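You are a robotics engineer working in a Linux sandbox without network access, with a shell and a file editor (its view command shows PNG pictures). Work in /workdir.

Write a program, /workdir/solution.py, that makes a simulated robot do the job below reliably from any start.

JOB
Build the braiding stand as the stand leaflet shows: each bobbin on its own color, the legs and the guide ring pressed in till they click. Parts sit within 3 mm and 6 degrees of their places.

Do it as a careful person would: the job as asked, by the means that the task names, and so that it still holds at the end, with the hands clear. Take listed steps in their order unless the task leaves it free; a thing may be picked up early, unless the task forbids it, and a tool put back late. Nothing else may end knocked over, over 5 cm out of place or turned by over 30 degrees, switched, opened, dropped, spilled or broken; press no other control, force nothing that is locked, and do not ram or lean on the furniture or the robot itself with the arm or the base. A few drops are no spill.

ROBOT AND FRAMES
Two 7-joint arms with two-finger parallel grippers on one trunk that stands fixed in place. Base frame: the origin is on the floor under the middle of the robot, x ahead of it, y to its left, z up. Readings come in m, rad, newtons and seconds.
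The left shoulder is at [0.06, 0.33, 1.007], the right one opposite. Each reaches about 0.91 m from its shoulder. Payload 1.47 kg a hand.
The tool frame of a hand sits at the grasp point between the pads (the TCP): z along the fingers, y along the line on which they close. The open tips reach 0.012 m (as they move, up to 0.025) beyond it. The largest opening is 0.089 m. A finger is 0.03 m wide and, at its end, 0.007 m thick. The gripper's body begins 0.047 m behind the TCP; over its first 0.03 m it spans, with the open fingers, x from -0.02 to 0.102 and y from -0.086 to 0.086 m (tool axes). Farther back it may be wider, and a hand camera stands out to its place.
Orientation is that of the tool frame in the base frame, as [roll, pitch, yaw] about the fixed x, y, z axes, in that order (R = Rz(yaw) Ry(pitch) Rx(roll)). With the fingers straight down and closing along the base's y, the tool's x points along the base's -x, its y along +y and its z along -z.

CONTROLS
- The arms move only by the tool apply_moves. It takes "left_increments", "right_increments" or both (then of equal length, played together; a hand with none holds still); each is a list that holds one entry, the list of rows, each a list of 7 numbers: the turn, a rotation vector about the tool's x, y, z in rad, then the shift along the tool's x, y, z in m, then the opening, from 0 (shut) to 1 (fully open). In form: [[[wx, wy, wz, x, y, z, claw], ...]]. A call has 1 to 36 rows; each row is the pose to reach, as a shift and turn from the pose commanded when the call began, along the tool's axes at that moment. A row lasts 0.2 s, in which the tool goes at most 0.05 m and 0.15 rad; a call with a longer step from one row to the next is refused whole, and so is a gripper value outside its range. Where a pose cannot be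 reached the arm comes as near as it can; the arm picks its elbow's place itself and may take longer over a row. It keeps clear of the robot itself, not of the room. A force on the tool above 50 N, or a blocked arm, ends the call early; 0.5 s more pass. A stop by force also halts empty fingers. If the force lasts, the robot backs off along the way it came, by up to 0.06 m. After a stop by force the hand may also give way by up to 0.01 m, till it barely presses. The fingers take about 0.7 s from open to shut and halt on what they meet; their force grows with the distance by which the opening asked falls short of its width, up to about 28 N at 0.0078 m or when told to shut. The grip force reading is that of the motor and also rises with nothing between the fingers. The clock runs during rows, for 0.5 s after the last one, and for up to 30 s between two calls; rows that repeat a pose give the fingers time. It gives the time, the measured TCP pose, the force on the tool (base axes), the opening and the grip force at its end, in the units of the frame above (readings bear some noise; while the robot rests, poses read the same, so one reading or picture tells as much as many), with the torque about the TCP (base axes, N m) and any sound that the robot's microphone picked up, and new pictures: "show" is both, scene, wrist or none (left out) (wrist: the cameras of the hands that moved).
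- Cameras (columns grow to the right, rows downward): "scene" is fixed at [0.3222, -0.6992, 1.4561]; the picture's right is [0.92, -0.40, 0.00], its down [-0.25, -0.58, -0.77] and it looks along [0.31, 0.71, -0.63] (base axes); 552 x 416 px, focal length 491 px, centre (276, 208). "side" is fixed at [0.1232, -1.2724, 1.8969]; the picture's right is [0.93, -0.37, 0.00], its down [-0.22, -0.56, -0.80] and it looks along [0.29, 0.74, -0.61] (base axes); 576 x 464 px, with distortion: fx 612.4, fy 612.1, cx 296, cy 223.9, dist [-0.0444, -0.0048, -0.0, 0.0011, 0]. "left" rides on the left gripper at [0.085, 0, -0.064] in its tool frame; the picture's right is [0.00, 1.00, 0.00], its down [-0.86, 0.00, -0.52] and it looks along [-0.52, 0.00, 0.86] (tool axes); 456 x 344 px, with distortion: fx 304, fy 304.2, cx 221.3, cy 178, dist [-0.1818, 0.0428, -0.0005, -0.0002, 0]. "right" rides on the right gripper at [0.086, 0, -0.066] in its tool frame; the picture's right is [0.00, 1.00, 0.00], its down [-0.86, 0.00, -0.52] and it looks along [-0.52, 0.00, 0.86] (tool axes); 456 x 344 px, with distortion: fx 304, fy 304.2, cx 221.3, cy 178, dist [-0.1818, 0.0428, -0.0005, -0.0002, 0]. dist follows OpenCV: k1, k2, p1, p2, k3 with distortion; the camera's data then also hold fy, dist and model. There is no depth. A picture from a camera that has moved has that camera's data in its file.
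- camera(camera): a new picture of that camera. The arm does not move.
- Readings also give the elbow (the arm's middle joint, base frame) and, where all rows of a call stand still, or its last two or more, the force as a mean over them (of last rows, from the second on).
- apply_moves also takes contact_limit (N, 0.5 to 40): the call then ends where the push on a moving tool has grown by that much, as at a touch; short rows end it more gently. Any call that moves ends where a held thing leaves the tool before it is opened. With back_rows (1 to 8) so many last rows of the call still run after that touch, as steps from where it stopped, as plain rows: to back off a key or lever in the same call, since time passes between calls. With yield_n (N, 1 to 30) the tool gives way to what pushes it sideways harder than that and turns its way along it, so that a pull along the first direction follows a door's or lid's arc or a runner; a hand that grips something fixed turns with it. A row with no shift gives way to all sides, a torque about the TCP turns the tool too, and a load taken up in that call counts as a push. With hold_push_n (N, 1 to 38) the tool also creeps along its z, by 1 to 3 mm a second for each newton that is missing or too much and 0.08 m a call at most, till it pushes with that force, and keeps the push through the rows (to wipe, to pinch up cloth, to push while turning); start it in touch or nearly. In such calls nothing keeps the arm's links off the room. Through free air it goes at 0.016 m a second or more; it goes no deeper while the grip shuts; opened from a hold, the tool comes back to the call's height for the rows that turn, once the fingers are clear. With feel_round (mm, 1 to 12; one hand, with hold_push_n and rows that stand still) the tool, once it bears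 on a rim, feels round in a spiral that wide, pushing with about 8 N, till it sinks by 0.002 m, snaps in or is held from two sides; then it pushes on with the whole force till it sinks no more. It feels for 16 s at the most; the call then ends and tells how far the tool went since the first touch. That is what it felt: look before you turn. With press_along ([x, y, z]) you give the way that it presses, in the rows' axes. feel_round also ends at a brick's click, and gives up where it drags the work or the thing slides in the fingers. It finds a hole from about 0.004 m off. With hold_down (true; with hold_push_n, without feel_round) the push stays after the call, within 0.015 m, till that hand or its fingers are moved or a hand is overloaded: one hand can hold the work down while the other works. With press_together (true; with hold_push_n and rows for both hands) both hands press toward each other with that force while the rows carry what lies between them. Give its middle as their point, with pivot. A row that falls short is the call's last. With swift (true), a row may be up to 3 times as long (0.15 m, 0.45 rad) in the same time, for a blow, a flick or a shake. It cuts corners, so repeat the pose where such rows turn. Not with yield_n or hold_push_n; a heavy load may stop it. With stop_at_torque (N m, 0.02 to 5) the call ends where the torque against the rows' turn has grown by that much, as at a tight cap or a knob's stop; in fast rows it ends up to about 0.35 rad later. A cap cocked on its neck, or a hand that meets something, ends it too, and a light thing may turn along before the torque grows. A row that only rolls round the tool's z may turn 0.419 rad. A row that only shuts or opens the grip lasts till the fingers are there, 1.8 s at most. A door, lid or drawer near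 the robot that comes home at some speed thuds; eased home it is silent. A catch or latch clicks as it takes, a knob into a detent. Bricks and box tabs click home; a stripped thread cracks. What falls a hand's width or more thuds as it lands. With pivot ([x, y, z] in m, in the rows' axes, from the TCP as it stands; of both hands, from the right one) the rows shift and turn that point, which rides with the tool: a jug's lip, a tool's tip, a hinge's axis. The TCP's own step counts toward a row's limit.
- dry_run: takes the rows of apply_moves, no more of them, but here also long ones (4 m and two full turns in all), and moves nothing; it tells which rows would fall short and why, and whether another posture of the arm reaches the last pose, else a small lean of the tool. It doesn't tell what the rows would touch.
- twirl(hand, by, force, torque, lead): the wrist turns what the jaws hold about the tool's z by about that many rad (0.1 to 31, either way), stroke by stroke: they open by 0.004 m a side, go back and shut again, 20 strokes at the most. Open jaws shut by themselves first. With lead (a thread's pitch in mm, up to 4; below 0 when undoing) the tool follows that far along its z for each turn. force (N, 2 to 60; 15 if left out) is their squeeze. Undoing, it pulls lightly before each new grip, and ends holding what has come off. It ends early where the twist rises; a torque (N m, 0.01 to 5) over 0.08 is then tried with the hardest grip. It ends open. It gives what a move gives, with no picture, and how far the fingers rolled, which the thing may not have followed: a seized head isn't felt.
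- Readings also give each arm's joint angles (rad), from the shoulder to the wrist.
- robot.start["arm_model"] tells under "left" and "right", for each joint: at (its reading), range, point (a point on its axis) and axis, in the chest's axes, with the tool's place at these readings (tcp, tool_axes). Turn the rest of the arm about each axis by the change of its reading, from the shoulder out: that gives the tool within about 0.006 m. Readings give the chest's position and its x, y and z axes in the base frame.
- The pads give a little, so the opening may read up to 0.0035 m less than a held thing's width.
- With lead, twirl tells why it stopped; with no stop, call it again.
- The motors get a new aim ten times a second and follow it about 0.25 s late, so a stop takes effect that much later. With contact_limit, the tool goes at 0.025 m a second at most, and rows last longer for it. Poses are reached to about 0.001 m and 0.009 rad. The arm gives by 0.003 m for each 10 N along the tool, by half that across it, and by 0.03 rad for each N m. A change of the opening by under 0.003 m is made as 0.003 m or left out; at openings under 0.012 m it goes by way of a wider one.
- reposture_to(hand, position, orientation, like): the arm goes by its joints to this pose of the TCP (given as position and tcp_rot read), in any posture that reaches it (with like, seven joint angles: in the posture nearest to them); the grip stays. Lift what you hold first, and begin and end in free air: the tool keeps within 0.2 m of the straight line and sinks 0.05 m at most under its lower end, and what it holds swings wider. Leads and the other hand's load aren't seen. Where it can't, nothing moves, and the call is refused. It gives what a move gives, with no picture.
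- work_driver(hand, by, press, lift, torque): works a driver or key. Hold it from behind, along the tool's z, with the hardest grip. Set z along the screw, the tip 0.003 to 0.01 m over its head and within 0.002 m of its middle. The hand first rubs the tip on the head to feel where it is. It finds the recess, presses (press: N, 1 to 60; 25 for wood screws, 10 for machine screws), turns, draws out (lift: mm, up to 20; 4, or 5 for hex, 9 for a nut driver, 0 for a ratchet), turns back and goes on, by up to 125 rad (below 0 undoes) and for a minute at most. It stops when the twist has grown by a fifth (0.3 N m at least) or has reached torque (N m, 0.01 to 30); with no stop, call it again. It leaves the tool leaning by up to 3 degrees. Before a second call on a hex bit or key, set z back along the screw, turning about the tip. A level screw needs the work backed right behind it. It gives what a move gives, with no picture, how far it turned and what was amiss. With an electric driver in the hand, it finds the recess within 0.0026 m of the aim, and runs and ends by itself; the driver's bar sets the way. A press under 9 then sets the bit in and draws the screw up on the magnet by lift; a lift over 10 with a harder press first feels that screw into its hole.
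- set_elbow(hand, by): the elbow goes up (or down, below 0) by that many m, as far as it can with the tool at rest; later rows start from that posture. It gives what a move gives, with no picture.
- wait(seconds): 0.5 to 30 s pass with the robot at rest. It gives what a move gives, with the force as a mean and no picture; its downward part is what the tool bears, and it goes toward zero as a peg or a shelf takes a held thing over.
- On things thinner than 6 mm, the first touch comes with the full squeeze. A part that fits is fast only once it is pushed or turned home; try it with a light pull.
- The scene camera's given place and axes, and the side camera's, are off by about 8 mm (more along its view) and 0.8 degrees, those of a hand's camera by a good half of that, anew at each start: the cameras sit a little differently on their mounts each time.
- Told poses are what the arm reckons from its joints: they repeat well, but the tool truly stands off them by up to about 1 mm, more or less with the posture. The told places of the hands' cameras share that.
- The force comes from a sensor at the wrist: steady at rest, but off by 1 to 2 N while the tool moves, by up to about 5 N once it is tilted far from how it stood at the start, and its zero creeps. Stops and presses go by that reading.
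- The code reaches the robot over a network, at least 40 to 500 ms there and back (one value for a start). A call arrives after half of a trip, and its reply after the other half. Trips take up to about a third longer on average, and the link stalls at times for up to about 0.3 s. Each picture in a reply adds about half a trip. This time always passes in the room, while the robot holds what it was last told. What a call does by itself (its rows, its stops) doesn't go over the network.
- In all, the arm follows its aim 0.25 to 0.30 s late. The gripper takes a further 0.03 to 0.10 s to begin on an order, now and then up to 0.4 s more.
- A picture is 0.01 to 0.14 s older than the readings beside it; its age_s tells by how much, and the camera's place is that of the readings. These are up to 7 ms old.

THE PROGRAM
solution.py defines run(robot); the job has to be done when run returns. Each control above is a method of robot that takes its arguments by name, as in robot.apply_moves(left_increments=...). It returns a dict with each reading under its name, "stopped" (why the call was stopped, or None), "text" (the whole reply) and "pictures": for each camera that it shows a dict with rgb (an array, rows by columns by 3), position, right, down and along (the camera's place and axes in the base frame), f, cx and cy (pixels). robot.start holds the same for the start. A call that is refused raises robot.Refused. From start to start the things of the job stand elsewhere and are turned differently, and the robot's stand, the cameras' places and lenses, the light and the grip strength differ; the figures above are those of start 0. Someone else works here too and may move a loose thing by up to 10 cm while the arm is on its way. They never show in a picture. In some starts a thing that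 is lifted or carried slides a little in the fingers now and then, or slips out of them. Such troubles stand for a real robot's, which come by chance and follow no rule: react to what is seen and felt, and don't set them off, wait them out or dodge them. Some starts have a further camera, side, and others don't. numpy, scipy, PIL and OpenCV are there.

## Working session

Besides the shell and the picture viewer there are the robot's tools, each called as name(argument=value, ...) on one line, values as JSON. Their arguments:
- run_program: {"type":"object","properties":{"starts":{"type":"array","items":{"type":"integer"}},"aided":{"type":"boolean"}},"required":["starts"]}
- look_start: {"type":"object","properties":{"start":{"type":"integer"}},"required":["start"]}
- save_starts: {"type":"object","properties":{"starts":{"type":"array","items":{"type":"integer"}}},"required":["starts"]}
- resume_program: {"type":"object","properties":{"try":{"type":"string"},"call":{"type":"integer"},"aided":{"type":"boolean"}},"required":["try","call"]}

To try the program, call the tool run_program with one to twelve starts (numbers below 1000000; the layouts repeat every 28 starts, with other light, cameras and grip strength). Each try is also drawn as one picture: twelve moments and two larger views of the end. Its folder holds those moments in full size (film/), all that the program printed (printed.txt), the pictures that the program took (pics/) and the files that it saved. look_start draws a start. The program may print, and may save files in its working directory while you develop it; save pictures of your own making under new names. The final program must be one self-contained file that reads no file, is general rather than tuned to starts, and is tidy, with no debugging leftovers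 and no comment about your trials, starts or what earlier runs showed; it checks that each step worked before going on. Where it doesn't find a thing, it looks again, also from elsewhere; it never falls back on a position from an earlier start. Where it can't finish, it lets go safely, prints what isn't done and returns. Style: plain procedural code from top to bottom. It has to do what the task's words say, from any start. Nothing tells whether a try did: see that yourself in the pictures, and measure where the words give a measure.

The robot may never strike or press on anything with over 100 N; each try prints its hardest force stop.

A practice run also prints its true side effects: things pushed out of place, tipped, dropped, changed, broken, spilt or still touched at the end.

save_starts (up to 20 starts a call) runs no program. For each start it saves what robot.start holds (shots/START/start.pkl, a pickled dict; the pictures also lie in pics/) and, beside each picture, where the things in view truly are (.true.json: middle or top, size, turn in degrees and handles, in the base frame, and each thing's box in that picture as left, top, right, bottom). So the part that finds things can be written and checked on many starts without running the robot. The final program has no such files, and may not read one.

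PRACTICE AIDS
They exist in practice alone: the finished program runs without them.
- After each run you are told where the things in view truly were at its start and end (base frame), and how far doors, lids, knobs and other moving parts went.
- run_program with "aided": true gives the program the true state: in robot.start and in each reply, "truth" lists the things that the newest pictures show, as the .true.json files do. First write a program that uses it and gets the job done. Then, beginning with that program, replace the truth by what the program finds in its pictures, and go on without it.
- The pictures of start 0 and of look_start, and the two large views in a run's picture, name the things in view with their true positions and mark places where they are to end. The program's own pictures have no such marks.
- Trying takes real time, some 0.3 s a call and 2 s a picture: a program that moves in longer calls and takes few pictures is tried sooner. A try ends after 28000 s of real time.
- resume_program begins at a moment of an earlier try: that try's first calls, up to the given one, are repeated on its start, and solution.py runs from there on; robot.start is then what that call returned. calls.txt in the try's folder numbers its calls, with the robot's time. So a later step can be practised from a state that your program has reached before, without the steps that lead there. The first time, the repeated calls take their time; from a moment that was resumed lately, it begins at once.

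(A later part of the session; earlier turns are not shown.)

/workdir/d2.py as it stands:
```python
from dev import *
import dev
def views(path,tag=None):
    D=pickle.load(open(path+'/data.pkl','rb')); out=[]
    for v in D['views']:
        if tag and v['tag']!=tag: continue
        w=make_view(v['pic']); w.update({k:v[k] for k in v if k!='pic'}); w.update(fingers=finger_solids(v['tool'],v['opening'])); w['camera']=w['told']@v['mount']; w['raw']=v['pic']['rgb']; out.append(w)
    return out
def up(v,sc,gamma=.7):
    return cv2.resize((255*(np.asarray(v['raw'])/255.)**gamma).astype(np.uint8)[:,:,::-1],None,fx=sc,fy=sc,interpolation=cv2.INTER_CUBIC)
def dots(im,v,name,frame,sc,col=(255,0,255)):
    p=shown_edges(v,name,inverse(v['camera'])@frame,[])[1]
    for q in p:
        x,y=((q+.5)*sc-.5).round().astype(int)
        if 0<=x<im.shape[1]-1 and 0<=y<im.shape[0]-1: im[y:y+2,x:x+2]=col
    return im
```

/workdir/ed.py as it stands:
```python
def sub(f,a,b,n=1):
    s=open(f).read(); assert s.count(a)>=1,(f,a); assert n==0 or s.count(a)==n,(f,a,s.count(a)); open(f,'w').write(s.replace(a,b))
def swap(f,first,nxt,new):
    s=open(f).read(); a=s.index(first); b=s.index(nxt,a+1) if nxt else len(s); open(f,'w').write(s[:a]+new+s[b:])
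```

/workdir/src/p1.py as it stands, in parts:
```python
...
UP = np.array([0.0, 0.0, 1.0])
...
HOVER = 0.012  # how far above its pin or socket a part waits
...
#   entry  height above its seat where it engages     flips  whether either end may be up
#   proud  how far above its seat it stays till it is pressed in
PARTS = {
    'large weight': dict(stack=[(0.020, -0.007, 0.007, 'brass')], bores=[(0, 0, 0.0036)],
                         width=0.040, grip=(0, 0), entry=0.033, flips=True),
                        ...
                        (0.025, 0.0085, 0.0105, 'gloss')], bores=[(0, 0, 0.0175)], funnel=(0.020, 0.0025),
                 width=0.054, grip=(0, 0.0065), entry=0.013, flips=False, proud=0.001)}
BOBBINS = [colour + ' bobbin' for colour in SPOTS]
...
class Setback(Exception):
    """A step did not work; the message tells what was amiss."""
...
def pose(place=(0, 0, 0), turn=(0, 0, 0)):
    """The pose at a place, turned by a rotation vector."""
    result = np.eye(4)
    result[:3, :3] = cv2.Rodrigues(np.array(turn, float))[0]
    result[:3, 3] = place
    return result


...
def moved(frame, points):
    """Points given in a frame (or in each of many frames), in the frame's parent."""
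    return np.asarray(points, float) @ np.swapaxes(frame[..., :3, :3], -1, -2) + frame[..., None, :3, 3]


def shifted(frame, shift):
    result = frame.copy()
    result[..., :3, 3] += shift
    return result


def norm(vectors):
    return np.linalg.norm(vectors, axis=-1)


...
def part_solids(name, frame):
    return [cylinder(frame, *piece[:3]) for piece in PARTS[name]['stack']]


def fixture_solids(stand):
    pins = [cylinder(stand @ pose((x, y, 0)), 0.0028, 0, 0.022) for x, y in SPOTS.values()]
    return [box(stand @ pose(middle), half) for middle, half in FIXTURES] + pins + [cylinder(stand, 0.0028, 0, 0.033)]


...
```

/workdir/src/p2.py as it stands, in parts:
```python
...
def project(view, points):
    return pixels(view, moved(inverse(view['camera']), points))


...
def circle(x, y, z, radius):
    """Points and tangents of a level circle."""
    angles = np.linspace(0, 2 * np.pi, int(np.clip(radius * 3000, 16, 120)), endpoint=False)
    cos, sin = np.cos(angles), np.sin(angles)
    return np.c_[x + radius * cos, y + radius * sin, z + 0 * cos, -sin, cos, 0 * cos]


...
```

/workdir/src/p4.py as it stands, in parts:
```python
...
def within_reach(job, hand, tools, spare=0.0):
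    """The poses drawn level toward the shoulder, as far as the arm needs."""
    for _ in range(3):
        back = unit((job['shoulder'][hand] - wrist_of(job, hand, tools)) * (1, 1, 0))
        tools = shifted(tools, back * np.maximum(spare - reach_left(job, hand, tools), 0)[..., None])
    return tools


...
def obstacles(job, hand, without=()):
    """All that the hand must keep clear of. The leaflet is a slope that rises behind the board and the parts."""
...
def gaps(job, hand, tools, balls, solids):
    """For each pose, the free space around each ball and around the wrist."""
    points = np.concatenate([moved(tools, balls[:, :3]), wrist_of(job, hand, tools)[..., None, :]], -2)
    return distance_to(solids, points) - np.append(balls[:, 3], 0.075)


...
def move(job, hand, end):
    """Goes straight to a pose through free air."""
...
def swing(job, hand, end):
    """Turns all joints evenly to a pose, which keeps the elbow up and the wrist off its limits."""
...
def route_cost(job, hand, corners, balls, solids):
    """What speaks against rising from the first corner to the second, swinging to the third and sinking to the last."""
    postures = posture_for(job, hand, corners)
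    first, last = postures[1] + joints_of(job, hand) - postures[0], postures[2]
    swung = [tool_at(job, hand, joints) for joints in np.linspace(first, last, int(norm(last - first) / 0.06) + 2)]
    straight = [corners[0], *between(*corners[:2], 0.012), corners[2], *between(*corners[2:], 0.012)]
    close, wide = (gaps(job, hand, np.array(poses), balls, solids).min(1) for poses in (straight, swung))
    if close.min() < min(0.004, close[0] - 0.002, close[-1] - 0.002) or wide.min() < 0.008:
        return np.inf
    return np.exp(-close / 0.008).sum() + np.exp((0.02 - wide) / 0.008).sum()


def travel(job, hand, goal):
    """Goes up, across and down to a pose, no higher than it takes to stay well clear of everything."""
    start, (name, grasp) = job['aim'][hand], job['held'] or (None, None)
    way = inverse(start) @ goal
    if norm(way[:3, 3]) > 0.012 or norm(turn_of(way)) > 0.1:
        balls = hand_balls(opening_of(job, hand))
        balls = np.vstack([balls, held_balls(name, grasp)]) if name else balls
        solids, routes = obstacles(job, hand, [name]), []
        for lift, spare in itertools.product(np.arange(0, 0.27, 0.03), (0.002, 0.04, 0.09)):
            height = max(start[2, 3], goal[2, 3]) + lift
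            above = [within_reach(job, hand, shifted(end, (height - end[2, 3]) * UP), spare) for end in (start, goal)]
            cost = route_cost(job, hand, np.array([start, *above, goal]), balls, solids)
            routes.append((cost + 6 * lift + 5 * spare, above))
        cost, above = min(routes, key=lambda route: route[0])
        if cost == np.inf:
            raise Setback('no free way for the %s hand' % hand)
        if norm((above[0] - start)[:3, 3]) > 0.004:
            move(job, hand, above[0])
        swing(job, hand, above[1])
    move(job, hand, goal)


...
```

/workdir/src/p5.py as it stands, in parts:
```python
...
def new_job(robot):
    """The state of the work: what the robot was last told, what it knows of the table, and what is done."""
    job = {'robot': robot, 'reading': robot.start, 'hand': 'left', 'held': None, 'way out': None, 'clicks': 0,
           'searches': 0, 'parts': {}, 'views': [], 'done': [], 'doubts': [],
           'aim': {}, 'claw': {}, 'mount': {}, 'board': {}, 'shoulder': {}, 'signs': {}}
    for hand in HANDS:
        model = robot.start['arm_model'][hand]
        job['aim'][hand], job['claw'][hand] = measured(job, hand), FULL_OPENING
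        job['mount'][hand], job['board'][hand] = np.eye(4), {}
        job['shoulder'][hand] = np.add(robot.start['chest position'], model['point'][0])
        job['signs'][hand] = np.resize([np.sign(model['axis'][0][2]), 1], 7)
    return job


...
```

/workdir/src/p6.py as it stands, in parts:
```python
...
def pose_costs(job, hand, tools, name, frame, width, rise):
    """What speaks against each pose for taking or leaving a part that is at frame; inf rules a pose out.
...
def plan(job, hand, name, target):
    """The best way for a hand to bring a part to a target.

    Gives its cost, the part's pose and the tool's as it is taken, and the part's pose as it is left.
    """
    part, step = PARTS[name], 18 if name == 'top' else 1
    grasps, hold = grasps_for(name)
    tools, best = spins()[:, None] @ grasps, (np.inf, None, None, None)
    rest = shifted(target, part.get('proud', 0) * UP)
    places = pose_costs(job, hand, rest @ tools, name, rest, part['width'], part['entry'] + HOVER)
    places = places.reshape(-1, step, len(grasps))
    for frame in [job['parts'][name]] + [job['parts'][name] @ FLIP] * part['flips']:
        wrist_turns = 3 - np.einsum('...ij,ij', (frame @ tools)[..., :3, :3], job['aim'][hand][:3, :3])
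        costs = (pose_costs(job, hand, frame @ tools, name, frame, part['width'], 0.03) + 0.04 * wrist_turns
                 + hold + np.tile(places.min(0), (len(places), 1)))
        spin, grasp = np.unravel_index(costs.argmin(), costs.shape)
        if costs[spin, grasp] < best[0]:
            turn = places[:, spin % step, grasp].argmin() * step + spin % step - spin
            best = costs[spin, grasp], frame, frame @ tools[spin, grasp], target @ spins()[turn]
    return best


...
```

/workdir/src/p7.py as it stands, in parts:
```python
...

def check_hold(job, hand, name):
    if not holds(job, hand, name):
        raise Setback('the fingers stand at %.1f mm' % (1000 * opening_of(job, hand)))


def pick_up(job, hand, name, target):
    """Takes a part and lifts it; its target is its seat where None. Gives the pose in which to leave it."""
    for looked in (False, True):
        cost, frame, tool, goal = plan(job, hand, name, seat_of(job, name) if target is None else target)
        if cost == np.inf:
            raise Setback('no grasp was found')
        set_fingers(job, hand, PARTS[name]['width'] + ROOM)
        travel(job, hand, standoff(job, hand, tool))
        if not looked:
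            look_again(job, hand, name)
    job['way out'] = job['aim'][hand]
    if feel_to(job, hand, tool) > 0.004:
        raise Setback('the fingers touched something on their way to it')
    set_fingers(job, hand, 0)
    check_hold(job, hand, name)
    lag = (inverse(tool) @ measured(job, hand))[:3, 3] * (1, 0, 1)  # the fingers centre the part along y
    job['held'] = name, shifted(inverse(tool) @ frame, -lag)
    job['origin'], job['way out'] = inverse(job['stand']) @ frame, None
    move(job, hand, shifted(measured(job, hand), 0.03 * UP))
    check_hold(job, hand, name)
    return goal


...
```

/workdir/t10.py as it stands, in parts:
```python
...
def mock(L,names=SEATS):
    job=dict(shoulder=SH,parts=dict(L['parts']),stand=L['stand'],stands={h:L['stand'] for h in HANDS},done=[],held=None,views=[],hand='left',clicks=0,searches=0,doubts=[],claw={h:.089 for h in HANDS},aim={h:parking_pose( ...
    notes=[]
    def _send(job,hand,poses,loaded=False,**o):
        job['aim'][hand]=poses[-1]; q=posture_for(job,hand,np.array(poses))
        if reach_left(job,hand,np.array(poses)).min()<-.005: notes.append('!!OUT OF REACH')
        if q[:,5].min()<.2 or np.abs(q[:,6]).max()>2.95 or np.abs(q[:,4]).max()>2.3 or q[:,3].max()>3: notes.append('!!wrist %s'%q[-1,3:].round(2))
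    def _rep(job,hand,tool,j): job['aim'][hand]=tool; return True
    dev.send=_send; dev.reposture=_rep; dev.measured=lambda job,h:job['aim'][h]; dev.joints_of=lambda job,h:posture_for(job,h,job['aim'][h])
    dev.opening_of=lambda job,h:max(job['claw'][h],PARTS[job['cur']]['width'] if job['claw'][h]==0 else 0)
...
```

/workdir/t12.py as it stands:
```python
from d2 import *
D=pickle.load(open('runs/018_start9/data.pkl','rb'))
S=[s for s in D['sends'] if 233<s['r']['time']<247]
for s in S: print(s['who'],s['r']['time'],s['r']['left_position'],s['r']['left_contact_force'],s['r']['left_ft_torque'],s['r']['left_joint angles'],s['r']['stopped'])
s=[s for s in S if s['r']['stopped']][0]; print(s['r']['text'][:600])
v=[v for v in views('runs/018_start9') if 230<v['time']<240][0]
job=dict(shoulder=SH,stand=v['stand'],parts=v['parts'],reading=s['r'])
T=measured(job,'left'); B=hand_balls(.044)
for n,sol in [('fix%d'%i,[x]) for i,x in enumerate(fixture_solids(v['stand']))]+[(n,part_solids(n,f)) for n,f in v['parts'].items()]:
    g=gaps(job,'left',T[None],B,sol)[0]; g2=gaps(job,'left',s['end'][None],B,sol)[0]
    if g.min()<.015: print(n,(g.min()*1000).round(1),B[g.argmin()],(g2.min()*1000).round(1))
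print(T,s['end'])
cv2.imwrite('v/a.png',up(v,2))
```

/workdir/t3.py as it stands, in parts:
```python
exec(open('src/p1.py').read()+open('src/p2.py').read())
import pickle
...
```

View /workdir/v/a.png

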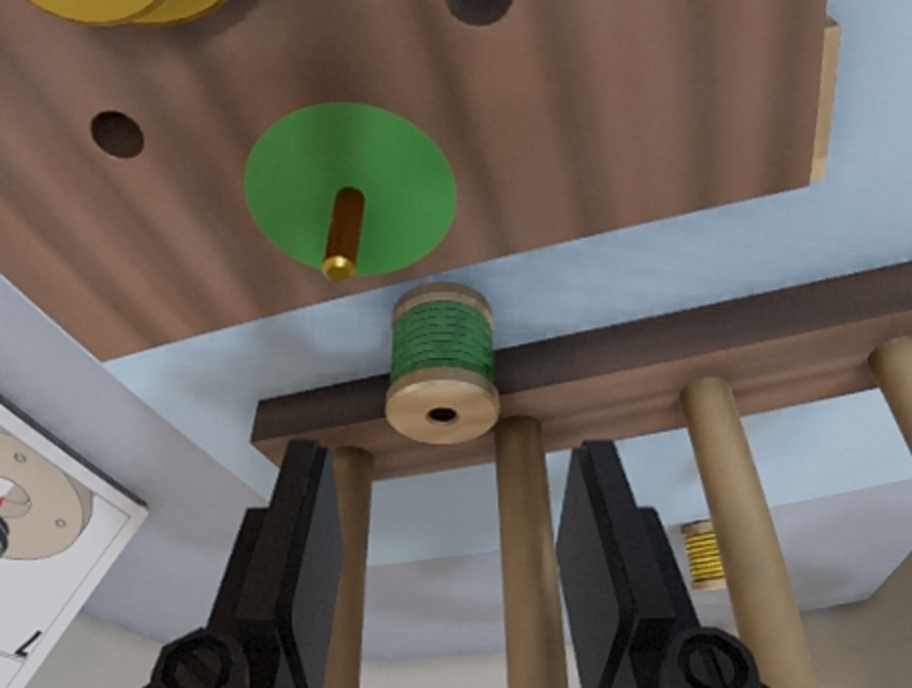

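```bash
cd /workdir && cat >> t12.py <<'EOF'
print('---')
for back in np.arange(0,.032,.004):
    P=s['end']@pose((0,0,-back)); out=[]
    for n,sol in [('fix%d'%i,[x]) for i,x in enumerate(fixture_solids(v['stand']))]+[(n,part_solids(n,f)) for n,f in v['parts'].items()]:
        g=gaps(job,'left',P[None],B,sol)[0]
        if g.min()<.03: out.append('%s %.1f'%(n,g.min()*1000))
    print(back,P[2,3].round(4),out)
im=up(v,2)
for x in np.linspace(-.092,.092,40):
  for p in project(v,moved(v['stand'],[(x,.092,0),(.092,x,0),(-.092,x,0)])):
    cv2.circle(im,tuple(((p+.5)*2).round().astype(int).tolist()),1,(255,0,255),-1)
cv2.imwrite('v/a.png',im[:480])
print(v['stand'])
EOF
python t12.py | sed -n '/---/,$p'; ls runs/018_start9/film
```

```text
---
0.0 0.7846 ['fix0 8.6', 'fix1 4.3', 'fix2 7.5', 'fix10 20.0', 'fix11 12.0', 'fix13 14.9', 'leg 2 27.1', 'leg 3 10.4', 'large weight 16.1', 'green bobbin 6.8', 'small weight 8.6']
0.004 0.7883 ['fix0 12.3', 'fix1 3.3', 'fix2 10.0', 'fix10 20.3', 'fix11 14.5', 'fix13 16.9', 'leg 2 28.3', 'leg 3 12.5', 'large weight 19.5', 'green bobbin 6.8', 'small weight 11.4']
0.008 0.7921 ['fix0 16.1', 'fix1 4.1', 'fix2 13.1', 'fix10 21.1', 'fix11 17.1', 'fix13 19.2', 'leg 2 29.6', 'leg 3 14.9', 'large weight 23.0', 'green bobbin 6.9', 'small weight 14.3']
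0.012 0.7959 ['fix0 19.9', 'fix1 3.4', 'fix2 16.4', 'fix10 22.4', 'fix11 20.0', 'fix13 21.6', 'leg 3 17.5', 'large weight 26.5', 'green bobbin 6.8', 'small weight 17.4']
0.016 0.7996 ['fix0 23.6', 'fix1 3.7', 'fix2 20.0', 'fix10 22.7', 'fix11 23.0', 'fix13 24.3', 'leg 3 19.7', 'green bobbin 6.9', 'small weight 20.6']
0.02 0.8034 ['fix0 27.4', 'fix1 5.8', 'fix2 23.7', 'fix10 22.8', 'fix11 26.1', 'fix13 27.1', 'leg 3 21.8', 'green bobbin 8.0', 'small weight 23.9']
0.024 0.8071 ['fix1 8.8', 'fix2 27.4', 'fix10 22.5', 'fix11 29.4', 'leg 3 24.2', 'green bobbin 10.0', 'small weight 27.3']
0.028 0.8109 ['fix1 12.2', 'fix10 22.9', 'leg 3 26.8', 'green bobbin 12.8']
[[ 1.    -0.003  0.     0.689]
 [ 0.003  1.     0.    -0.034]
 [ 0.     0.     1.     0.773]
 [ 0.     0.     0.     1.   ]]
00_0s.png
01_29s.png
02_68s.png
03_121s.png
04_154s.png
05_194s.png
06_270s.png
07_359s.png
08_446s.png
09_551s.png
10_754s.png
11_852s.png
```

View /workdir/v/a.png

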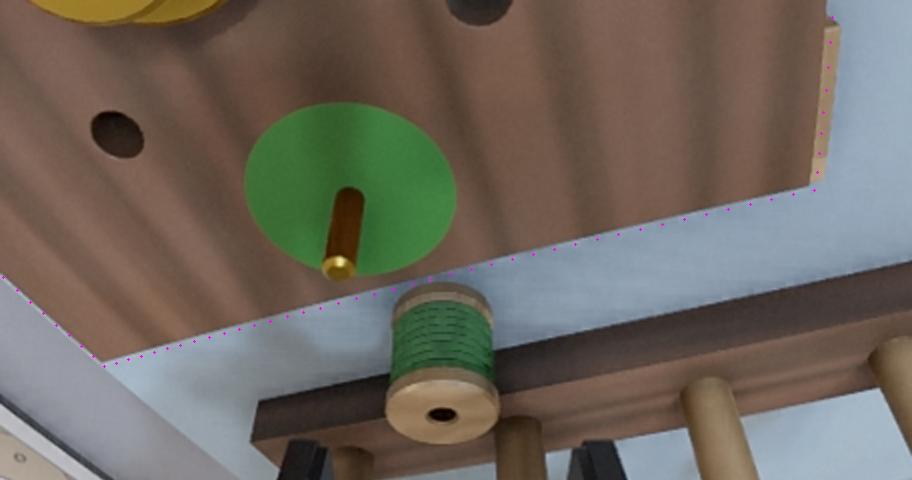

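```bash
cd /workdir && sed -n 81,98p runs/018_start9/log.txt | cut -c1-170; grep -c "feel_to" runs/01[78]*/log.txt | tr '\n' ' '; echo; grep -h -A1 "plan .* pick" runs/01[78]*/log.txt | grep feel_to | grep touch | cut -c1-150
```

```text
 310.1   align fit base [ 0.  -0.1  0.   0.   0.  -0.8] [0.96 0.94 0.95]
 310.1   judge take_stock leg 1 0.78 [ 0.  -0.2 -0.2]
 310.1   judge take_stock leg 2 0.77 [ 0.1 -0.5  0.2]
 310.1   judge take_stock leg 3 0.75 [-0.1 -0.3  0.3]
 310.1   judge take_stock leg 4 0.75 [-0.1 -0.3 -0.1]
 310.1   judge take_stock top 0.87 [-0. -0. -0.]
 310.1 STOCK 29s [ 0.6894 -0.0335  0.772 ] [ 0.6901 -0.0343  0.7699] {'leg 1': ([0.56, 0.135, 0.822], 0.1), 'leg 2': ([0.62, 0.135, 0.822], 0.2), 'leg 3': ([0.68, 0.135, 
 310.1   plan left 2.00 pick tilt 30 turn -1.8 place tilt 30 turn -1.8 grasp [ 0.   0.  23.7] 0.5s
 310.1   plan right 3.14 pick tilt 50 turn 0.4 place tilt 50 turn 1.1 grasp [-7.   0.  23.7] 0.4s
 310.1 CHOOSE green bobbin left seat 0.9s
 343.4   plan left 1.99 pick tilt 30 turn -1.8 place tilt 30 turn -1.8 grasp [ 0.   0.  23.7] 0.5s
 349.3   reposture left True [ 0.6   0.   -0.15  1.74 -0.35  1.29 -0.73] [-0.07  0.    0.52  1.75 -0.35  1.29 -0.73] [0.  0.1 0.5] 
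 353.8   search 0.72 (array([ 0.1, -0.1,  0.3]), 0.2)
 353.8   judge look_again green bobbin 0.69 [ 0.9  0.7 -0.4]
 353.8   look [0.7212 0.1002 0.7666] 0.2 truth wound bobbin err [-0.8  1.2  0.6] tilt 0 3.8s
 353.8   plan left 1.80 pick tilt 30 turn -1.8 place tilt 30 turn -1.8 grasp [ 0.   0.  23.7] 0.5s
 364.7     feel_to l [0.7146 0.0904 0.7868] lag [ 0.1  0.  -0.2] F [-0.2 -0.4  0.3] op 0.0441   
 365.8     set_fingers l [0.7144 0.0904 0.7867] lag [-0.1  0.  -0.3] F [-0.2 -0.4  0.1] op 0.0296   
runs/017_start1/log.txt:86 runs/017_start10/log.txt:105 runs/017_start15/log.txt:15 runs/017_start22/log.txt:26 runs/017_start4/log.txt:40 runs/017_start6/log.txt:44 runs/018_start11/log.txt:20 runs/018_start14/log.txt:38 runs/018_start2/log.txt:33 runs/018_start3/log.txt:72 runs/018_start5/log.txt:52 runs/018_start7/log.txt:69 runs/018_start8/log.txt:36 runs/018_start9/log.txt:61 
 186.0     feel_to l [0.5612 0.3178 0.8236] lag [ -2.2 -12.2  37.1] F [ 0.1 -0.5  2.1] op 0.0447  touch 
 243.3     feel_to l [0.6851 0.0764 0.802 ] lag [-1.1 -5.6 17.4] F [-0.9 -0.6  0.5] op 0.0441  touch 
```

```bash
cd /workdir && ls runs | grep -E "^01[4-6]" | tr '\n' ' '; echo; cat runs/016_start3/printed.txt | grep -n -i -B3 "left the tool" | cut -c1-260 | head -50; grep -l "left the tool" runs/*/printed.txt runs/*/log.txt
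```

```text
014_start28 014_start29 014_start30 014_start31 014_start32 014_start33 014_start34 014_start35 014_start36 014_start37 014_start38 014_start39 015_start0 016_start0 016_start3 
1-red bobbin: it did not go into its seat
2-red bobbin: it did not go into its seat
3:green bobbin: stopped in row 1 (left hand): the held thing left the tool; the commanded pose is now the measured one
4:green bobbin: stopped in row 1 (left hand): the held thing left the tool; the commanded pose is now the measured one
5:blue bobbin: stopped in row 3 (left hand): the held thing left the tool; the commanded pose is now the measured one
runs/016_start3/printed.txt
runs/016_start0/log.txt
runs/016_start3/log.txt
runs/017_start1/log.txt
runs/017_start10/log.txt
runs/017_start6/log.txt
runs/018_start2/log.txt
runs/018_start5/log.txt
runs/018_start7/log.txt
runs/018_start8/log.txt
runs/018_start9/log.txt
```

```bash
cd /workdir && grep -h -B7 -A1 "SETBACK.*left the tool" runs/016_start3/log.txt | cut -c1-190 | sed 's/  */ /g'; grep -H "left the tool" runs/017*/log.txt runs/018*/log.txt | cut -c1-170 | sed 's/  */ /g'
```

```text
 771.0 search 0.69 (array([-0.1, 0.6, 0.5]), 0.1)
 771.0 look True [0.7238 0.2932 0.7658] 0.1 truth wound bobbin err [ 0.8 -0.8 -0.2] tilt 0 1.8s
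 771.0 plan left 1.02 pick tilt 20 turn 1.5 place tilt 20 turn -1.9 grasp [-0. 0. 20.2] 0.5s
 776.0 set_fingers l [0.7258 0.3196 0.8416] lag [ 0. -0.8 0.4] F [ 0. -0.1 -0.5] op 0.0436 
 781.3 feel_to l [0.7245 0.2995 0.7845] lag [ 0.2 -0.5 -0.3] F [ 0.1 -0.2 -0.4] op 0.0436 
 783.2 set_fingers l [0.7244 0.2997 0.7844] lag [ 0. -0.2 -0.3] F [ 0. -0.2 -0.2] op 0.0297 
 785.7 move l [0.7238 0.3002 0.8225] lag [ -0.4 0.5 -169.9] F [ 0. -0.2 -0.5] op 0.0 stopped in row 1 (left hand): the held thing left the tool; the commanded pose is now the measu
 785.7 SETBACK stopped in row 1 (left hand): the held thing left the tool; the commanded pose is now the measured one
 787.1 set_fingers l [0.7239 0.3001 0.8228] lag [ 0.1 -0.1 0.3] F [ 0. -0.5 -0.3] op 0.0139 
--
 901.3 search 0.71 (array([0.6, 0. , 1.2]), 0.1)
 901.3 look True [0.7306 0.3107 0.7662] 0.1 truth wound bobbin err [ 0.6 -0.3 0.2] tilt 0 1.4s
 901.3 plan left 0.55 pick tilt 10 turn -0.3 place tilt 10 turn -0.2 grasp [-0. 0. 20.2] 0.5s
 905.2 set_fingers l [0.7186 0.3158 0.8457] lag [ 0.6 -0.1 0.7] F [-0.1 -0.2 -0.1] op 0.0439 
 910.6 feel_to l [0.728 0.3115 0.7864] lag [ 0.6 -0.4 0.3] F [ 0. -0.3 0.1] op 0.0439 
 912.0 set_fingers l [0.7278 0.3114 0.7864] lag [ 0.3 -0.4 0.2] F [ 0.1 -0.4 -0.1] op 0.0297 
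 913.6 move l [0.7276 0.3112 0.816 ] lag [-0.2 -0.2 -0.4] F [ 0.1 -0.2 -0.3] op 0.0 stopped in row 1 (left hand): the held thing left the tool; the commanded pose is now the measured on
 913.6 SETBACK stopped in row 1 (left hand): the held thing left the tool; the commanded pose is now the measured one
 915.0 set_fingers l [0.7276 0.3112 0.8162] lag [0. 0. 0.2] F [ 0.1 -0.3 -0.2] op 0.0139 
--
1161.7 search 0.67 (array([0.3, 0.2, 0.8]), 0.2)
1161.7 look True [0.6351 0.3032 0.7658] 0.2 truth wound bobbin err [ 0.1 -0.8 -0.2] tilt 0 1.4s
1161.7 plan left 0.90 pick tilt 20 turn -0.5 place tilt 20 turn -0.1 grasp [-0. -0. 23.7] 0.6s
1165.7 set_fingers l [0.6119 0.3178 0.8423] lag [ 0.4 0. -0.3] F [ 0.2 -0.3 -0.3] op 0.0436 
1171.2 feel_to l [0.6278 0.3068 0.7876] lag [-0.3 -0.4 -0.5] F [ 0.2 -0.3 -0.2] op 0.0436 
1172.8 set_fingers l [0.6277 0.3069 0.7877] lag [-0.3 -0.2 -0.3] F [ 0.1 -0.3 -0.3] op 0.029 
1177.6 move l [0.6605 0.2123 0.9658] lag [-72. 209.7 -0.3] F [ 0.6 -0.6 -0.4] op 0.0 thud stopped in row 3 (left hand): the held thing left the tool; the commanded pose is now the meas
1177.6 SETBACK stopped in row 3 (left hand): the held thing left the tool; the commanded pose is now the measured one
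1179.0 set_fingers l [0.6606 0.2126 0.9661] lag [0.1 0.3 0.3] F [ 0.3 -0.3 -0.6] op 0.0139 
runs/017_start1/log.txt: 941.3 bear_down r [0.6477 0.0196 0.9342] lag [ 0.2 -0.8 0.1] F [ 0.5 -0.2 0. ] op 0.0375 stopped in row 3 (right hand): the held thing lef
runs/017_start10/log.txt:1137.4 bear_down r [ 0.6974 -0.0343 0.9364] lag [-0.3 -0.3 0.1] F [ 0.8 -0.3 -0.6] op 0.0376 stopped in row 3 (right hand): the held thing
runs/017_start6/log.txt: 688.7 bear_down r [0.5981 0.0706 0.9345] lag [-0.2 0.7 1.2] F [-0.3 1.4 2.5] op 0.038 stopped in row 2 (right hand): the held thing left
runs/018_start2/log.txt: 820.9 bear_down r [ 0.7007 -0.0813 0.9349] lag [ 0.2 -0.7 1. ] F [ 0.4 -1. 3. ] op 0.0376 stopped in row 2 (right hand): the held thing 
runs/018_start5/log.txt: 655.0 bear_down l [0.6398 0.0634 0.9337] lag [-0.5 0.4 0.1] F [ 0.1 -0.2 1. ] op 0.038 stopped in row 3 (left hand): the held thing left 
runs/018_start7/log.txt: 730.5 bear_down r [0.6942 0.018 0.9366] lag [-0.2 0. 0.2] F [-0.6 0.5 1.6] op 0.0376 stopped in row 3 (right hand): the held thing lef
runs/018_start8/log.txt: 763.3 bear_down r [ 0.7006 -0.0824 0.9356] lag [ 0.4 -1. 0.4] F [ 0.9 -0.3 1. ] op 0.0381 stopped in row 4 (right hand): the held thing 
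runs/018_start9/log.txt: 826.6 bear_down r [ 0.6979 -0.0311 0.9379] lag [ 0.6 0.3 -1.7] F [-0.5 -0.1 0.2] op 0.0376 stopped in row 1 (right hand): the held thing 
```

```bash
cd /workdir && cat > e1.py <<'EOF'
from ed import *
f='src/p4.py'
swap(f,"        solids, routes = obstacles","        if norm((above[0]","""        solids, least, best = obstacles(job, hand, [name]), np.inf, None
        for lift, spare in itertools.product(np.arange(0, 0.27, 0.03), (0.002, 0.04, 0.09)):
            height, cost = max(start[2, 3], goal[2, 3]) + lift, 12 * lift + 5 * spare
            above = [within_reach(job, hand, shifted(end, (height - end[2, 3]) * UP), spare) for end in (start, goal)]
            if cost < least:
                cost += route_cost(job, hand, np.array([start, *above, goal]), balls, solids)
            if cost < least:
                least, best = cost, above
        if best is None:
            raise Setback('no free way for the %s hand' % hand)
""")
sub(f,"""        if norm((above[0] - start)[:3, 3]) > 0.004:
            move(job, hand, above[0])
        swing(job, hand, above[1])""","""        if norm((best[0] - start)[:3, 3]) > 0.004:
            move(job, hand, best[0])
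        swing(job, hand, best[1])""")
sub(f,"""    return np.exp(-close / 0.008).sum() + np.exp((0.02 - wide) / 0.008).sum()""","""    return np.exp(-close / 0.006).sum() + np.exp((0.014 - wide) / 0.006).sum()""")
f='src/p1.py'
sub(f,"entry=0.013, flips=False, proud=0.001)}","entry=0.013, flips=False, proud=0.001, slack=0.003)}")
sub(f,"#   proud  how far above its seat it stays till it is pressed in\n","#   proud  how far above its seat it stays till it is pressed in\n#   slack  how far short of that it may be let go, where the fingers have no room to go all the way\n")
f='src/p6.py'
swap(f,"    rest = shifted(target","    for frame in [job","""    rests = {300 * slack: shifted(target, (part.get('proud', 0) + slack) * UP) for slack in (0, part.get('slack', 0))}
    places = np.min([pose_costs(job, hand, rest @ tools, name, rest, part['width'], part['entry'] + HOVER) + cost
                     for cost, rest in rests.items()], 0).reshape(-1, step, len(grasps))
""")
sub(f,"""        spin, grasp = np.unravel""","""        for failed in job['failed']:
            costs += 1.5 * np.exp(-(((frame @ tools - failed) * (3, 3, 3, 70)) ** 2).sum((-1, -2)))
        spin, grasp = np.unravel""")
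sub('src/p5.py',"'done': [], 'doubts': [],","'done': [], 'doubts': [], 'failed': [],")
f='src/p7.py'
sub(f,"""    job['way out'] = job['aim'][hand]
    if feel_to""","""    job['way out'] = job['aim'][hand]
    job['failed'].append(tool)  # till the hold is sure
    if feel_to""")
sub(f,"""    check_hold(job, hand, name)
    lag =""","""    check_hold(job, hand, name)
    job['failed'].pop()
    lag =""")
sub('t10.py',"doubts=[],","doubts=[],failed=[],")
EOF
python e1.py && ./mk.sh src/dev_rec.py && time python t10.py 0 3 | sed 's/  */ /g'
```

```text
1466 solution.py
layout 3
 large weight 1.43 l seat pick 10[ 0.1 0.6 -0.5] place 10[ 0. 0.9 -0. ] g[-0. 0. 23.] 3s
 small weight 2.13 r seat pick 20[-0.6 0.6 1.4] place 20[-0. 0.8 0. ] g[-7. -0. 24.] 2s
 red bobbin 3.18 l seat pick 29[-0.5 1.3 -0.9] place 60[ 1.6 0.6 -2.1] g[-7. -0. 24.] 2s
 green bobbin 0.79 l seat pick 20[-0.4 1. -1.4] place 20[0.4 0.9 1.7] g[-0. 0. 20.] 3s
 yellow bobbin 0.39 l seat pick 0[0. 0.6 0.7] place 0[-0. 1. 0.] g[-0. -0. 17.] 5s
 blue bobbin 1.01 l seat pick 20[-0.3 1.2 -0.7] place 20[0.3 0.9 2.2] g[-0. -0. 20.] 3s
 leg 1 0.80 l seat pick 20[-0.4 0.6 1.1] place 20[-0. 0.9 0.1] g[-13. 0. 56.] 5s
 leg 2 0.62 l seat pick 20[-0.3 0.6 0.9] place 20[-0. 0.8 0.1] g[-13. 0. 56.] 5s
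 leg 3 0.45 l seat pick 10[-0. 0.9 0. ] place 10[ 0. 1. -0.] g[-7. 0. 58.] 5s
 leg 4 0.58 l seat pick 20[-0. 0.7 0.1] place 20[-0.1 0.6 0.1] g[-13. 0. 56.] 4s
 top 1.10 r RELAY0 pick 0[0. 1.1 1.2] place 0[ 0. 0.7 -0.7] g[ 0. -43. 19.] 1s
 top 1.57 l seat pick 0[0. 0.9 1.1] place 0[0. 1.4 1.5] g[ 0. -43. 17.] 0s
 ring 3.48 r seat pick 22[-0.7 0.6 2.4] place 30[-0. 0.6 0. ] g[-10. 0. 23.] 3s
real	0m42.867s
user	0m40.644s
sys	0m1.877s
```

run_program(starts=[236,237,239,240,245,246,227,235], aided=true)

```text
start 236: the program ran to its end; ended at 972 s after 620 calls; force stops 0; side effects: none; picture: runs/020_start236/film.png
truly, at the start (base frame, m): large counterweight middle [0.475, -0.258, 0.752], turned -101.0 degrees; small counterweight middle [0.63, -0.393, 0.755], turned 112.0 degrees; wound bobbin middle [0.758, 0.187, 0.766], turned -96.0 degrees; wound bobbin middle [0.56, 0.036, 0.766], turned 74.0 degrees; wound bobbin middle [0.639, 0.042, 0.766], turned -83.0 degrees; wound bobbin middle [0.68, 0.193, 0.766], turned 7.0 degrees; round stand top middle [0.71, -0.31, 0.77], turned -90.0 degrees; stand leg middle [0.56, 0.085, 0.823], turned -90.0 degrees; stand leg middle [0.62, 0.085, 0.823], turned -90.0 degrees; stand leg middle [0.68, 0.085, 0.823], turned -90.0 degrees; stand leg middle [0.74, 0.085, 0.823], turned -90.0 degrees; guide ring middle [0.493, -0.438, 0.75], turned 93.0 degrees; stand parts board middle [0.65, -0.085, 0.753], turned -90.0 degrees; stand base middle [0.69, -0.085, 0.776], turned -90.0 degrees
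truly, at the end (base frame, m): large counterweight middle [0.691, -0.086, 0.778], turned 150.0 degrees; small counterweight middle [0.69, -0.085, 0.792], turned -153.0 degrees; wound bobbin middle [0.691, -0.152, 0.789], turned -97.0 degrees; wound bobbin middle [0.757, -0.086, 0.789], turned -66.0 degrees; wound bobbin middle [0.625, -0.086, 0.789], turned -49.0 degrees; wound bobbin middle [0.691, -0.02, 0.789], turned -13.0 degrees; round stand top middle [0.691, -0.085, 0.893], turned 0.0 degrees; stand leg middle [0.726, -0.121, 0.828], turned -103.0 degrees; stand leg middle [0.726, -0.049, 0.828], turned -100.0 degrees; stand leg middle [0.654, -0.121, 0.828], turned -129.0 degrees; stand leg middle [0.654, -0.049, 0.828], turned -110.0 degrees; guide ring middle [0.691, -0.085, 0.899], turned 53.0 degrees
ring: it did not go into its seat

start 237: the program ran to its end; ended at 792 s after 437 calls; force stops 0; side effects: none; picture: runs/020_start237/film.png
truly, at the start (base frame, m): large counterweight middle [0.455, 0.041, 0.755], turned 88.0 degrees; small counterweight middle [0.461, -0.309, 0.747], turned 20.0 degrees; wound bobbin middle [0.509, 0.19, 0.766], turned 75.0 degrees; wound bobbin middle [0.626, 0.314, 0.766], turned -35.0 degrees; wound bobbin middle [0.675, 0.373, 0.766], turned -134.0 degrees; wound bobbin middle [0.451, 0.162, 0.766], turned 26.0 degrees; round stand top middle [0.66, -0.16, 0.77], turned -90.0 degrees; stand leg middle [0.51, 0.235, 0.823], turned -90.0 degrees; stand leg middle [0.57, 0.235, 0.823], turned -90.0 degrees; stand leg middle [0.63, 0.235, 0.823], turned -90.0 degrees; stand leg middle [0.69, 0.235, 0.823], turned -90.0 degrees; guide ring middle [0.44, -0.167, 0.758], turned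 -133.0 degrees; stand base middle [0.64, 0.065, 0.776], turned -90.0 degrees; stand parts board middle [0.6, 0.065, 0.753], turned -90.0 degrees
truly, at the end (base frame, m): large counterweight middle [0.641, 0.065, 0.778], turned 86.0 degrees; small counterweight middle [0.641, 0.065, 0.792], turned 54.0 degrees; wound bobbin middle [0.64, -0.002, 0.789], turned 24.0 degrees; wound bobbin middle [0.706, 0.064, 0.789], turned -31.0 degrees; wound bobbin middle [0.575, 0.065, 0.789], turned -140.0 degrees; wound bobbin middle [0.641, 0.131, 0.789], turned -13.0 degrees; round stand top middle [0.64, 0.065, 0.893], turned 0.0 degrees; stand leg middle [0.676, 0.029, 0.828], turned -70.0 degrees; stand leg middle [0.676, 0.101, 0.828], turned -100.0 degrees; stand leg middle [0.604, 0.029, 0.828], turned -110.0 degrees; stand leg middle [0.604, 0.101, 0.828], turned -97.0 degrees; guide ring middle [0.64, 0.065, 0.899], turned -129.0 degrees

start 239: the program ran to its end; ended at 1289 s after 792 calls; force stops 0; side effects: none; picture: runs/020_start239/film.png
truly, at the start (base frame, m): large counterweight middle [0.489, -0.057, 0.755], turned 179.0 degrees; small counterweight middle [0.478, -0.14, 0.752], turned 18.0 degrees; wound bobbin middle [0.8, 0.207, 0.766], turned -171.0 degrees; wound bobbin middle [0.566, 0.339, 0.766], turned 93.0 degrees; wound bobbin middle [0.708, 0.381, 0.766], turned 95.0 degrees; wound bobbin middle [0.467, 0.31, 0.761], turned 168.0 degrees; round stand top middle [0.71, -0.16, 0.77], turned -90.0 degrees; stand leg middle [0.56, 0.235, 0.823], turned -90.0 degrees; stand leg middle [0.62, 0.235, 0.823], turned -90.0 degrees; stand leg middle [0.68, 0.235, 0.823], turned -90.0 degrees; stand leg middle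 [0.74, 0.235, 0.823], turned -90.0 degrees; guide ring middle [0.559, -0.14, 0.758], turned 19.0 degrees; stand parts board middle [0.65, 0.065, 0.753], turned -90.0 degrees; stand base middle [0.69, 0.065, 0.776], turned -90.0 degrees
truly, at the end (base frame, m): large counterweight middle [0.69, 0.065, 0.778], turned 179.0 degrees; small counterweight middle [0.69, 0.064, 0.792], turned -113.0 degrees; wound bobbin middle [0.8, 0.207, 0.766], turned -171.0 degrees; wound bobbin middle [0.756, 0.065, 0.789], turned 101.0 degrees; wound bobbin middle [0.601, 0.669, 0.755], turned 82.0 degrees; wound bobbin middle [0.69, 0.13, 0.789], turned 52.0 degrees; round stand top middle [0.71, -0.16, 0.77], turned -90.0 degrees; stand leg middle [0.56, 0.235, 0.823], turned -90.0 degrees; stand leg middle [0.62, 0.235, 0.823], turned -90.0 degrees; stand leg middle [0.673, 0.226, 0.823], turned -92.0 degrees; stand leg middle [0.74, 0.235, 0.823], turned -102.0 degrees; guide ring middle [0.559, -0.14, 0.758], turned 19.0 degrees
large weight: stopped in row 1 (left hand): the held thing left the tool; the commanded pose is now the measured one
red bobbin: the fingers stand at 0.0 mm
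yellow bobbin: stopped (left hand): the held thing left the tool; the commanded pose is now the measured one
yellow bobbin: no grasp was found
yellow bobbin: no grasp was found
yellow bobbin: no grasp was found
yellow bobbin: no grasp was found
yellow bobbin: no grasp was found
yellow bobbin: no grasp was found
yellow bobbin: no grasp was found
yellow bobbin: no grasp was found
yellow bobbin: no grasp was found
not done: yellow bobbin, blue bobbin, leg 1, leg 2, leg 3, leg 4, top, ring

start 240: the program ran to its end; ended at 889 s after 480 calls; force stops 0; side effects: none; picture: runs/020_start240/film.png
truly, at the start (base frame, m): large counterweight middle [0.455, 0.118, 0.755], turned -31.0 degrees; small counterweight middle [0.565, -0.276, 0.755], turned -135.0 degrees; wound bobbin middle [0.743, 0.193, 0.766], turned -58.0 degrees; wound bobbin middle [0.799, 0.124, 0.755], turned 87.0 degrees; wound bobbin middle [0.582, 0.176, 0.766], turned -169.0 degrees; wound bobbin middle [0.588, 0.235, 0.766], turned -53.0 degrees; round stand top middle [0.66, -0.26, 0.77], turned -90.0 degrees; stand leg middle [0.51, 0.135, 0.823], turned -90.0 degrees; stand leg middle [0.57, 0.135, 0.823], turned -90.0 degrees; stand leg middle [0.63, 0.135, 0.823], turned -90.0 degrees; stand leg middle [0.69, 0.135, 0.823], turned -90.0 degrees; guide ring middle [0.514, -0.388, 0.75], turned -178.0 degrees; stand parts board middle [0.6, -0.035, 0.753], turned -90.0 degrees; stand base middle [0.64, -0.035, 0.776], turned -90.0 degrees
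truly, at the end (base frame, m): large counterweight middle [0.64, -0.035, 0.778], turned 9.0 degrees; small counterweight middle [0.64, -0.035, 0.792], turned -121.0 degrees; wound bobbin middle [0.64, -0.101, 0.789], turned -33.0 degrees; wound bobbin middle [0.707, -0.035, 0.789], turned 136.0 degrees; wound bobbin middle [0.574, -0.034, 0.789], turned -4.0 degrees; wound bobbin middle [0.641, 0.03, 0.789], turned -144.0 degrees; round stand top middle [0.64, -0.034, 0.893], turned -90.0 degrees; stand leg middle [0.676, -0.071, 0.828], turned -100.0 degrees; stand leg middle [0.676, 0.001, 0.828], turned -105.0 degrees; stand leg middle [0.604, -0.071, 0.828], turned -105.0 degrees; stand leg middle [0.604, 0.001, 0.828], turned -100.0 degrees; guide ring middle [0.64, -0.034, 0.899], turned -142.0 degrees

start 245: the program ran to its end; ended at 708 s after 467 calls; force stops 0; side effects: none; picture: runs/020_start245/film.png
truly, at the start (base frame, m): large counterweight middle [0.6, -0.127, 0.755], turned -16.0 degrees; small counterweight middle [0.662, -0.302, 0.755], turned -92.0 degrees; wound bobbin middle [0.521, 0.37, 0.755], turned 4.0 degrees; wound bobbin middle [0.491, 0.093, 0.766], turned 28.0 degrees; wound bobbin middle [0.784, 0.371, 0.755], turned 176.0 degrees; wound bobbin middle [0.699, 0.331, 0.766], turned -117.0 degrees; round stand top middle [0.71, -0.21, 0.77], turned -90.0 degrees; stand leg middle [0.56, 0.185, 0.823], turned -90.0 degrees; stand leg middle [0.62, 0.185, 0.823], turned -90.0 degrees; stand leg middle [0.68, 0.185, 0.823], turned -90.0 degrees; stand leg middle [0.74, 0.185, 0.823], turned -90.0 degrees; guide ring middle [0.591, -0.369, 0.75], turned -137.0 degrees; stand parts board middle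 [0.65, 0.015, 0.753], turned -90.0 degrees; stand base middle [0.69, 0.015, 0.776], turned -90.0 degrees
truly, at the end (base frame, m): large counterweight middle [0.69, 0.015, 0.778], turned 22.0 degrees; small counterweight middle [0.69, 0.015, 0.792], turned -112.0 degrees; wound bobbin middle [0.689, -0.052, 0.789], turned 19.0 degrees; wound bobbin middle [0.757, 0.015, 0.789], turned -34.0 degrees; wound bobbin middle [0.624, 0.014, 0.789], turned -131.0 degrees; wound bobbin middle [0.691, 0.08, 0.789], turned -148.0 degrees; round stand top middle [0.689, 0.015, 0.893], turned 0.0 degrees; stand leg middle [0.726, -0.021, 0.828], turned -145.0 degrees; stand leg middle [0.726, 0.051, 0.828], turned -94.0 degrees; stand leg middle [0.654, -0.021, 0.828], turned -106.0 degrees; stand leg middle [0.654, 0.051, 0.828], turned -101.0 degrees; guide ring middle [0.689, 0.015, 0.899], turned -157.0 degrees
large weight: the fingers stand at 0.0 mm

start 246: the program ran to its end; ended at 842 s after 481 calls; force stops 0; side effects: none; picture: runs/020_start246/film.png
truly, at the start (base frame, m): large counterweight middle [0.485, -0.063, 0.755], turned 96.0 degrees; small counterweight middle [0.607, -0.33, 0.747], turned -37.0 degrees; wound bobbin middle [0.583, 0.432, 0.755], turned 3.0 degrees; wound bobbin middle [0.474, 0.307, 0.766], turned -106.0 degrees; wound bobbin middle [0.788, 0.196, 0.761], turned -101.0 degrees; wound bobbin middle [0.522, 0.405, 0.758], turned 10.0 degrees; round stand top middle [0.66, -0.16, 0.77], turned -90.0 degrees; stand leg middle [0.51, 0.235, 0.823], turned -90.0 degrees; stand leg middle [0.57, 0.235, 0.823], turned -90.0 degrees; stand leg middle [0.63, 0.235, 0.823], turned -90.0 degrees; stand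 leg middle [0.69, 0.235, 0.823], turned -90.0 degrees; guide ring middle [0.454, -0.15, 0.758], turned 171.0 degrees; stand parts board middle [0.6, 0.065, 0.753], turned -90.0 degrees; stand base middle [0.64, 0.065, 0.776], turned -90.0 degrees
truly, at the end (base frame, m): large counterweight middle [0.641, 0.065, 0.778], turned 97.0 degrees; small counterweight middle [0.641, 0.065, 0.792], turned -1.0 degrees; wound bobbin middle [0.641, -0.001, 0.789], turned -32.0 degrees; wound bobbin middle [0.706, 0.064, 0.789], turned 61.0 degrees; wound bobbin middle [0.574, 0.064, 0.789], turned -133.0 degrees; wound bobbin middle [0.641, 0.13, 0.789], turned 11.0 degrees; round stand top middle [0.64, 0.065, 0.893], turned 0.0 degrees; stand leg middle [0.676, 0.029, 0.828], turned -123.0 degrees; stand leg middle [0.676, 0.101, 0.828], turned -100.0 degrees; stand leg middle [0.604, 0.029, 0.828], turned -109.0 degrees; stand leg middle [0.604, 0.101, 0.828], turned -95.0 degrees; guide ring middle [0.64, 0.065, 0.899], turned 171.0 degrees

start 227: the program ran to its end; ended at 905 s after 533 calls; force stops 0; side effects: none; picture: runs/020_start227/film.png
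truly, at the start (base frame, m): large counterweight middle [0.576, -0.036, 0.755], turned -94.0 degrees; small counterweight middle [0.652, -0.208, 0.755], turned -174.0 degrees; wound bobbin middle [0.635, 0.304, 0.766], turned 71.0 degrees; wound bobbin middle [0.693, 0.425, 0.755], turned -7.0 degrees; wound bobbin middle [0.563, 0.381, 0.766], turned -32.0 degrees; wound bobbin middle [0.723, 0.294, 0.766], turned -40.0 degrees; round stand top middle [0.76, -0.16, 0.77], turned -90.0 degrees; stand leg middle [0.61, 0.235, 0.823], turned -90.0 degrees; stand leg middle [0.67, 0.235, 0.823], turned -90.0 degrees; stand leg middle [0.73, 0.235, 0.823], turned -90.0 degrees; stand leg middle [0.79, 0.235, 0.823], turned -90.0 degrees; guide ring middle [0.526, -0.278, 0.754], turned 8.0 degrees; stand parts board middle [0.7, 0.065, 0.753], turned -90.0 degrees; stand base middle [0.74, 0.065, 0.776], turned -90.0 degrees
truly, at the end (base frame, m): large counterweight middle [0.741, 0.064, 0.778], turned -100.0 degrees; small counterweight middle [0.741, 0.065, 0.792], turned -104.0 degrees; wound bobbin middle [0.741, -0.001, 0.789], turned 135.0 degrees; wound bobbin middle [0.806, 0.065, 0.789], turned -108.0 degrees; wound bobbin middle [0.675, 0.065, 0.789], turned -22.0 degrees; wound bobbin middle [0.74, 0.13, 0.789], turned 90.0 degrees; round stand top middle [0.74, 0.064, 0.893], turned 0.0 degrees; stand leg middle [0.776, 0.029, 0.828], turned -146.0 degrees; stand leg middle [0.776, 0.101, 0.828], turned -74.0 degrees; stand leg middle [0.704, 0.029, 0.828], turned -105.0 degrees; stand leg middle [0.704, 0.101, 0.828], turned -100.0 degrees; guide ring middle [0.74, 0.064, 0.899], turned 132.0 degrees

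start 235: the program ran to its end; ended at 1163 s after 671 calls; force stops 0; side effects: none; picture: runs/020_start235/film.png
truly, at the start (base frame, m): large counterweight middle [0.495, 0.083, 0.755], turned -179.0 degrees; small counterweight middle [0.622, -0.202, 0.755], turned 36.0 degrees; wound bobbin middle [0.652, 0.316, 0.766], turned 69.0 degrees; wound bobbin middle [0.812, 0.271, 0.766], turned 29.0 degrees; wound bobbin middle [0.491, 0.217, 0.766], turned -37.0 degrees; wound bobbin middle [0.449, 0.248, 0.755], turned -88.0 degrees; round stand top middle [0.71, -0.16, 0.77], turned -90.0 degrees; stand leg middle [0.56, 0.235, 0.823], turned -90.0 degrees; stand leg middle [0.62, 0.235, 0.823], turned -90.0 degrees; stand leg middle [0.68, 0.235, 0.823], turned -90.0 degrees; stand leg middle [0.74, 0.235, 0.823], turned -90.0 degrees; guide ring middle [0.541, -0.275, 0.755], turned 73.0 degrees; stand parts board middle [0.65, 0.065, 0.753], turned -90.0 degrees; stand base middle [0.69, 0.065, 0.776], turned -90.0 degrees
truly, at the end (base frame, m): large counterweight middle [0.69, 0.064, 0.778], turned 168.0 degrees; small counterweight middle [0.691, 0.065, 0.792], turned 41.0 degrees; wound bobbin middle [0.652, 0.316, 0.766], turned 69.0 degrees; wound bobbin middle [0.757, 0.065, 0.789], turned 102.0 degrees; wound bobbin middle [0.491, 0.217, 0.766], turned -37.0 degrees; wound bobbin middle [0.449, 0.248, 0.755], turned -88.0 degrees; round stand top middle [0.71, -0.16, 0.77], turned -90.0 degrees; stand leg middle [0.56, 0.235, 0.823], turned -90.0 degrees; stand leg middle [0.62, 0.235, 0.823], turned -90.0 degrees; stand leg middle [0.68, 0.235, 0.823], turned -90.0 degrees; stand leg middle [0.74, 0.235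, 0.823], turned -90.0 degrees; guide ring middle [0.541, -0.275, 0.755], turned 73.0 degrees
green bobbin: no free way for the right hand
green bobbin: no free way for the right hand
green bobbin: no free way for the right hand
green bobbin: no free way for the right hand
green bobbin: no free way for the right hand
green bobbin: no free way for the right hand
green bobbin: no free way for the right hand
green bobbin: no free way for the right hand
green bobbin: no free way for the right hand
green bobbin: no free way for the right hand
not done: green bobbin, yellow bobbin, blue bobbin, leg 1, leg 2, leg 3, leg 4, top, ring
```

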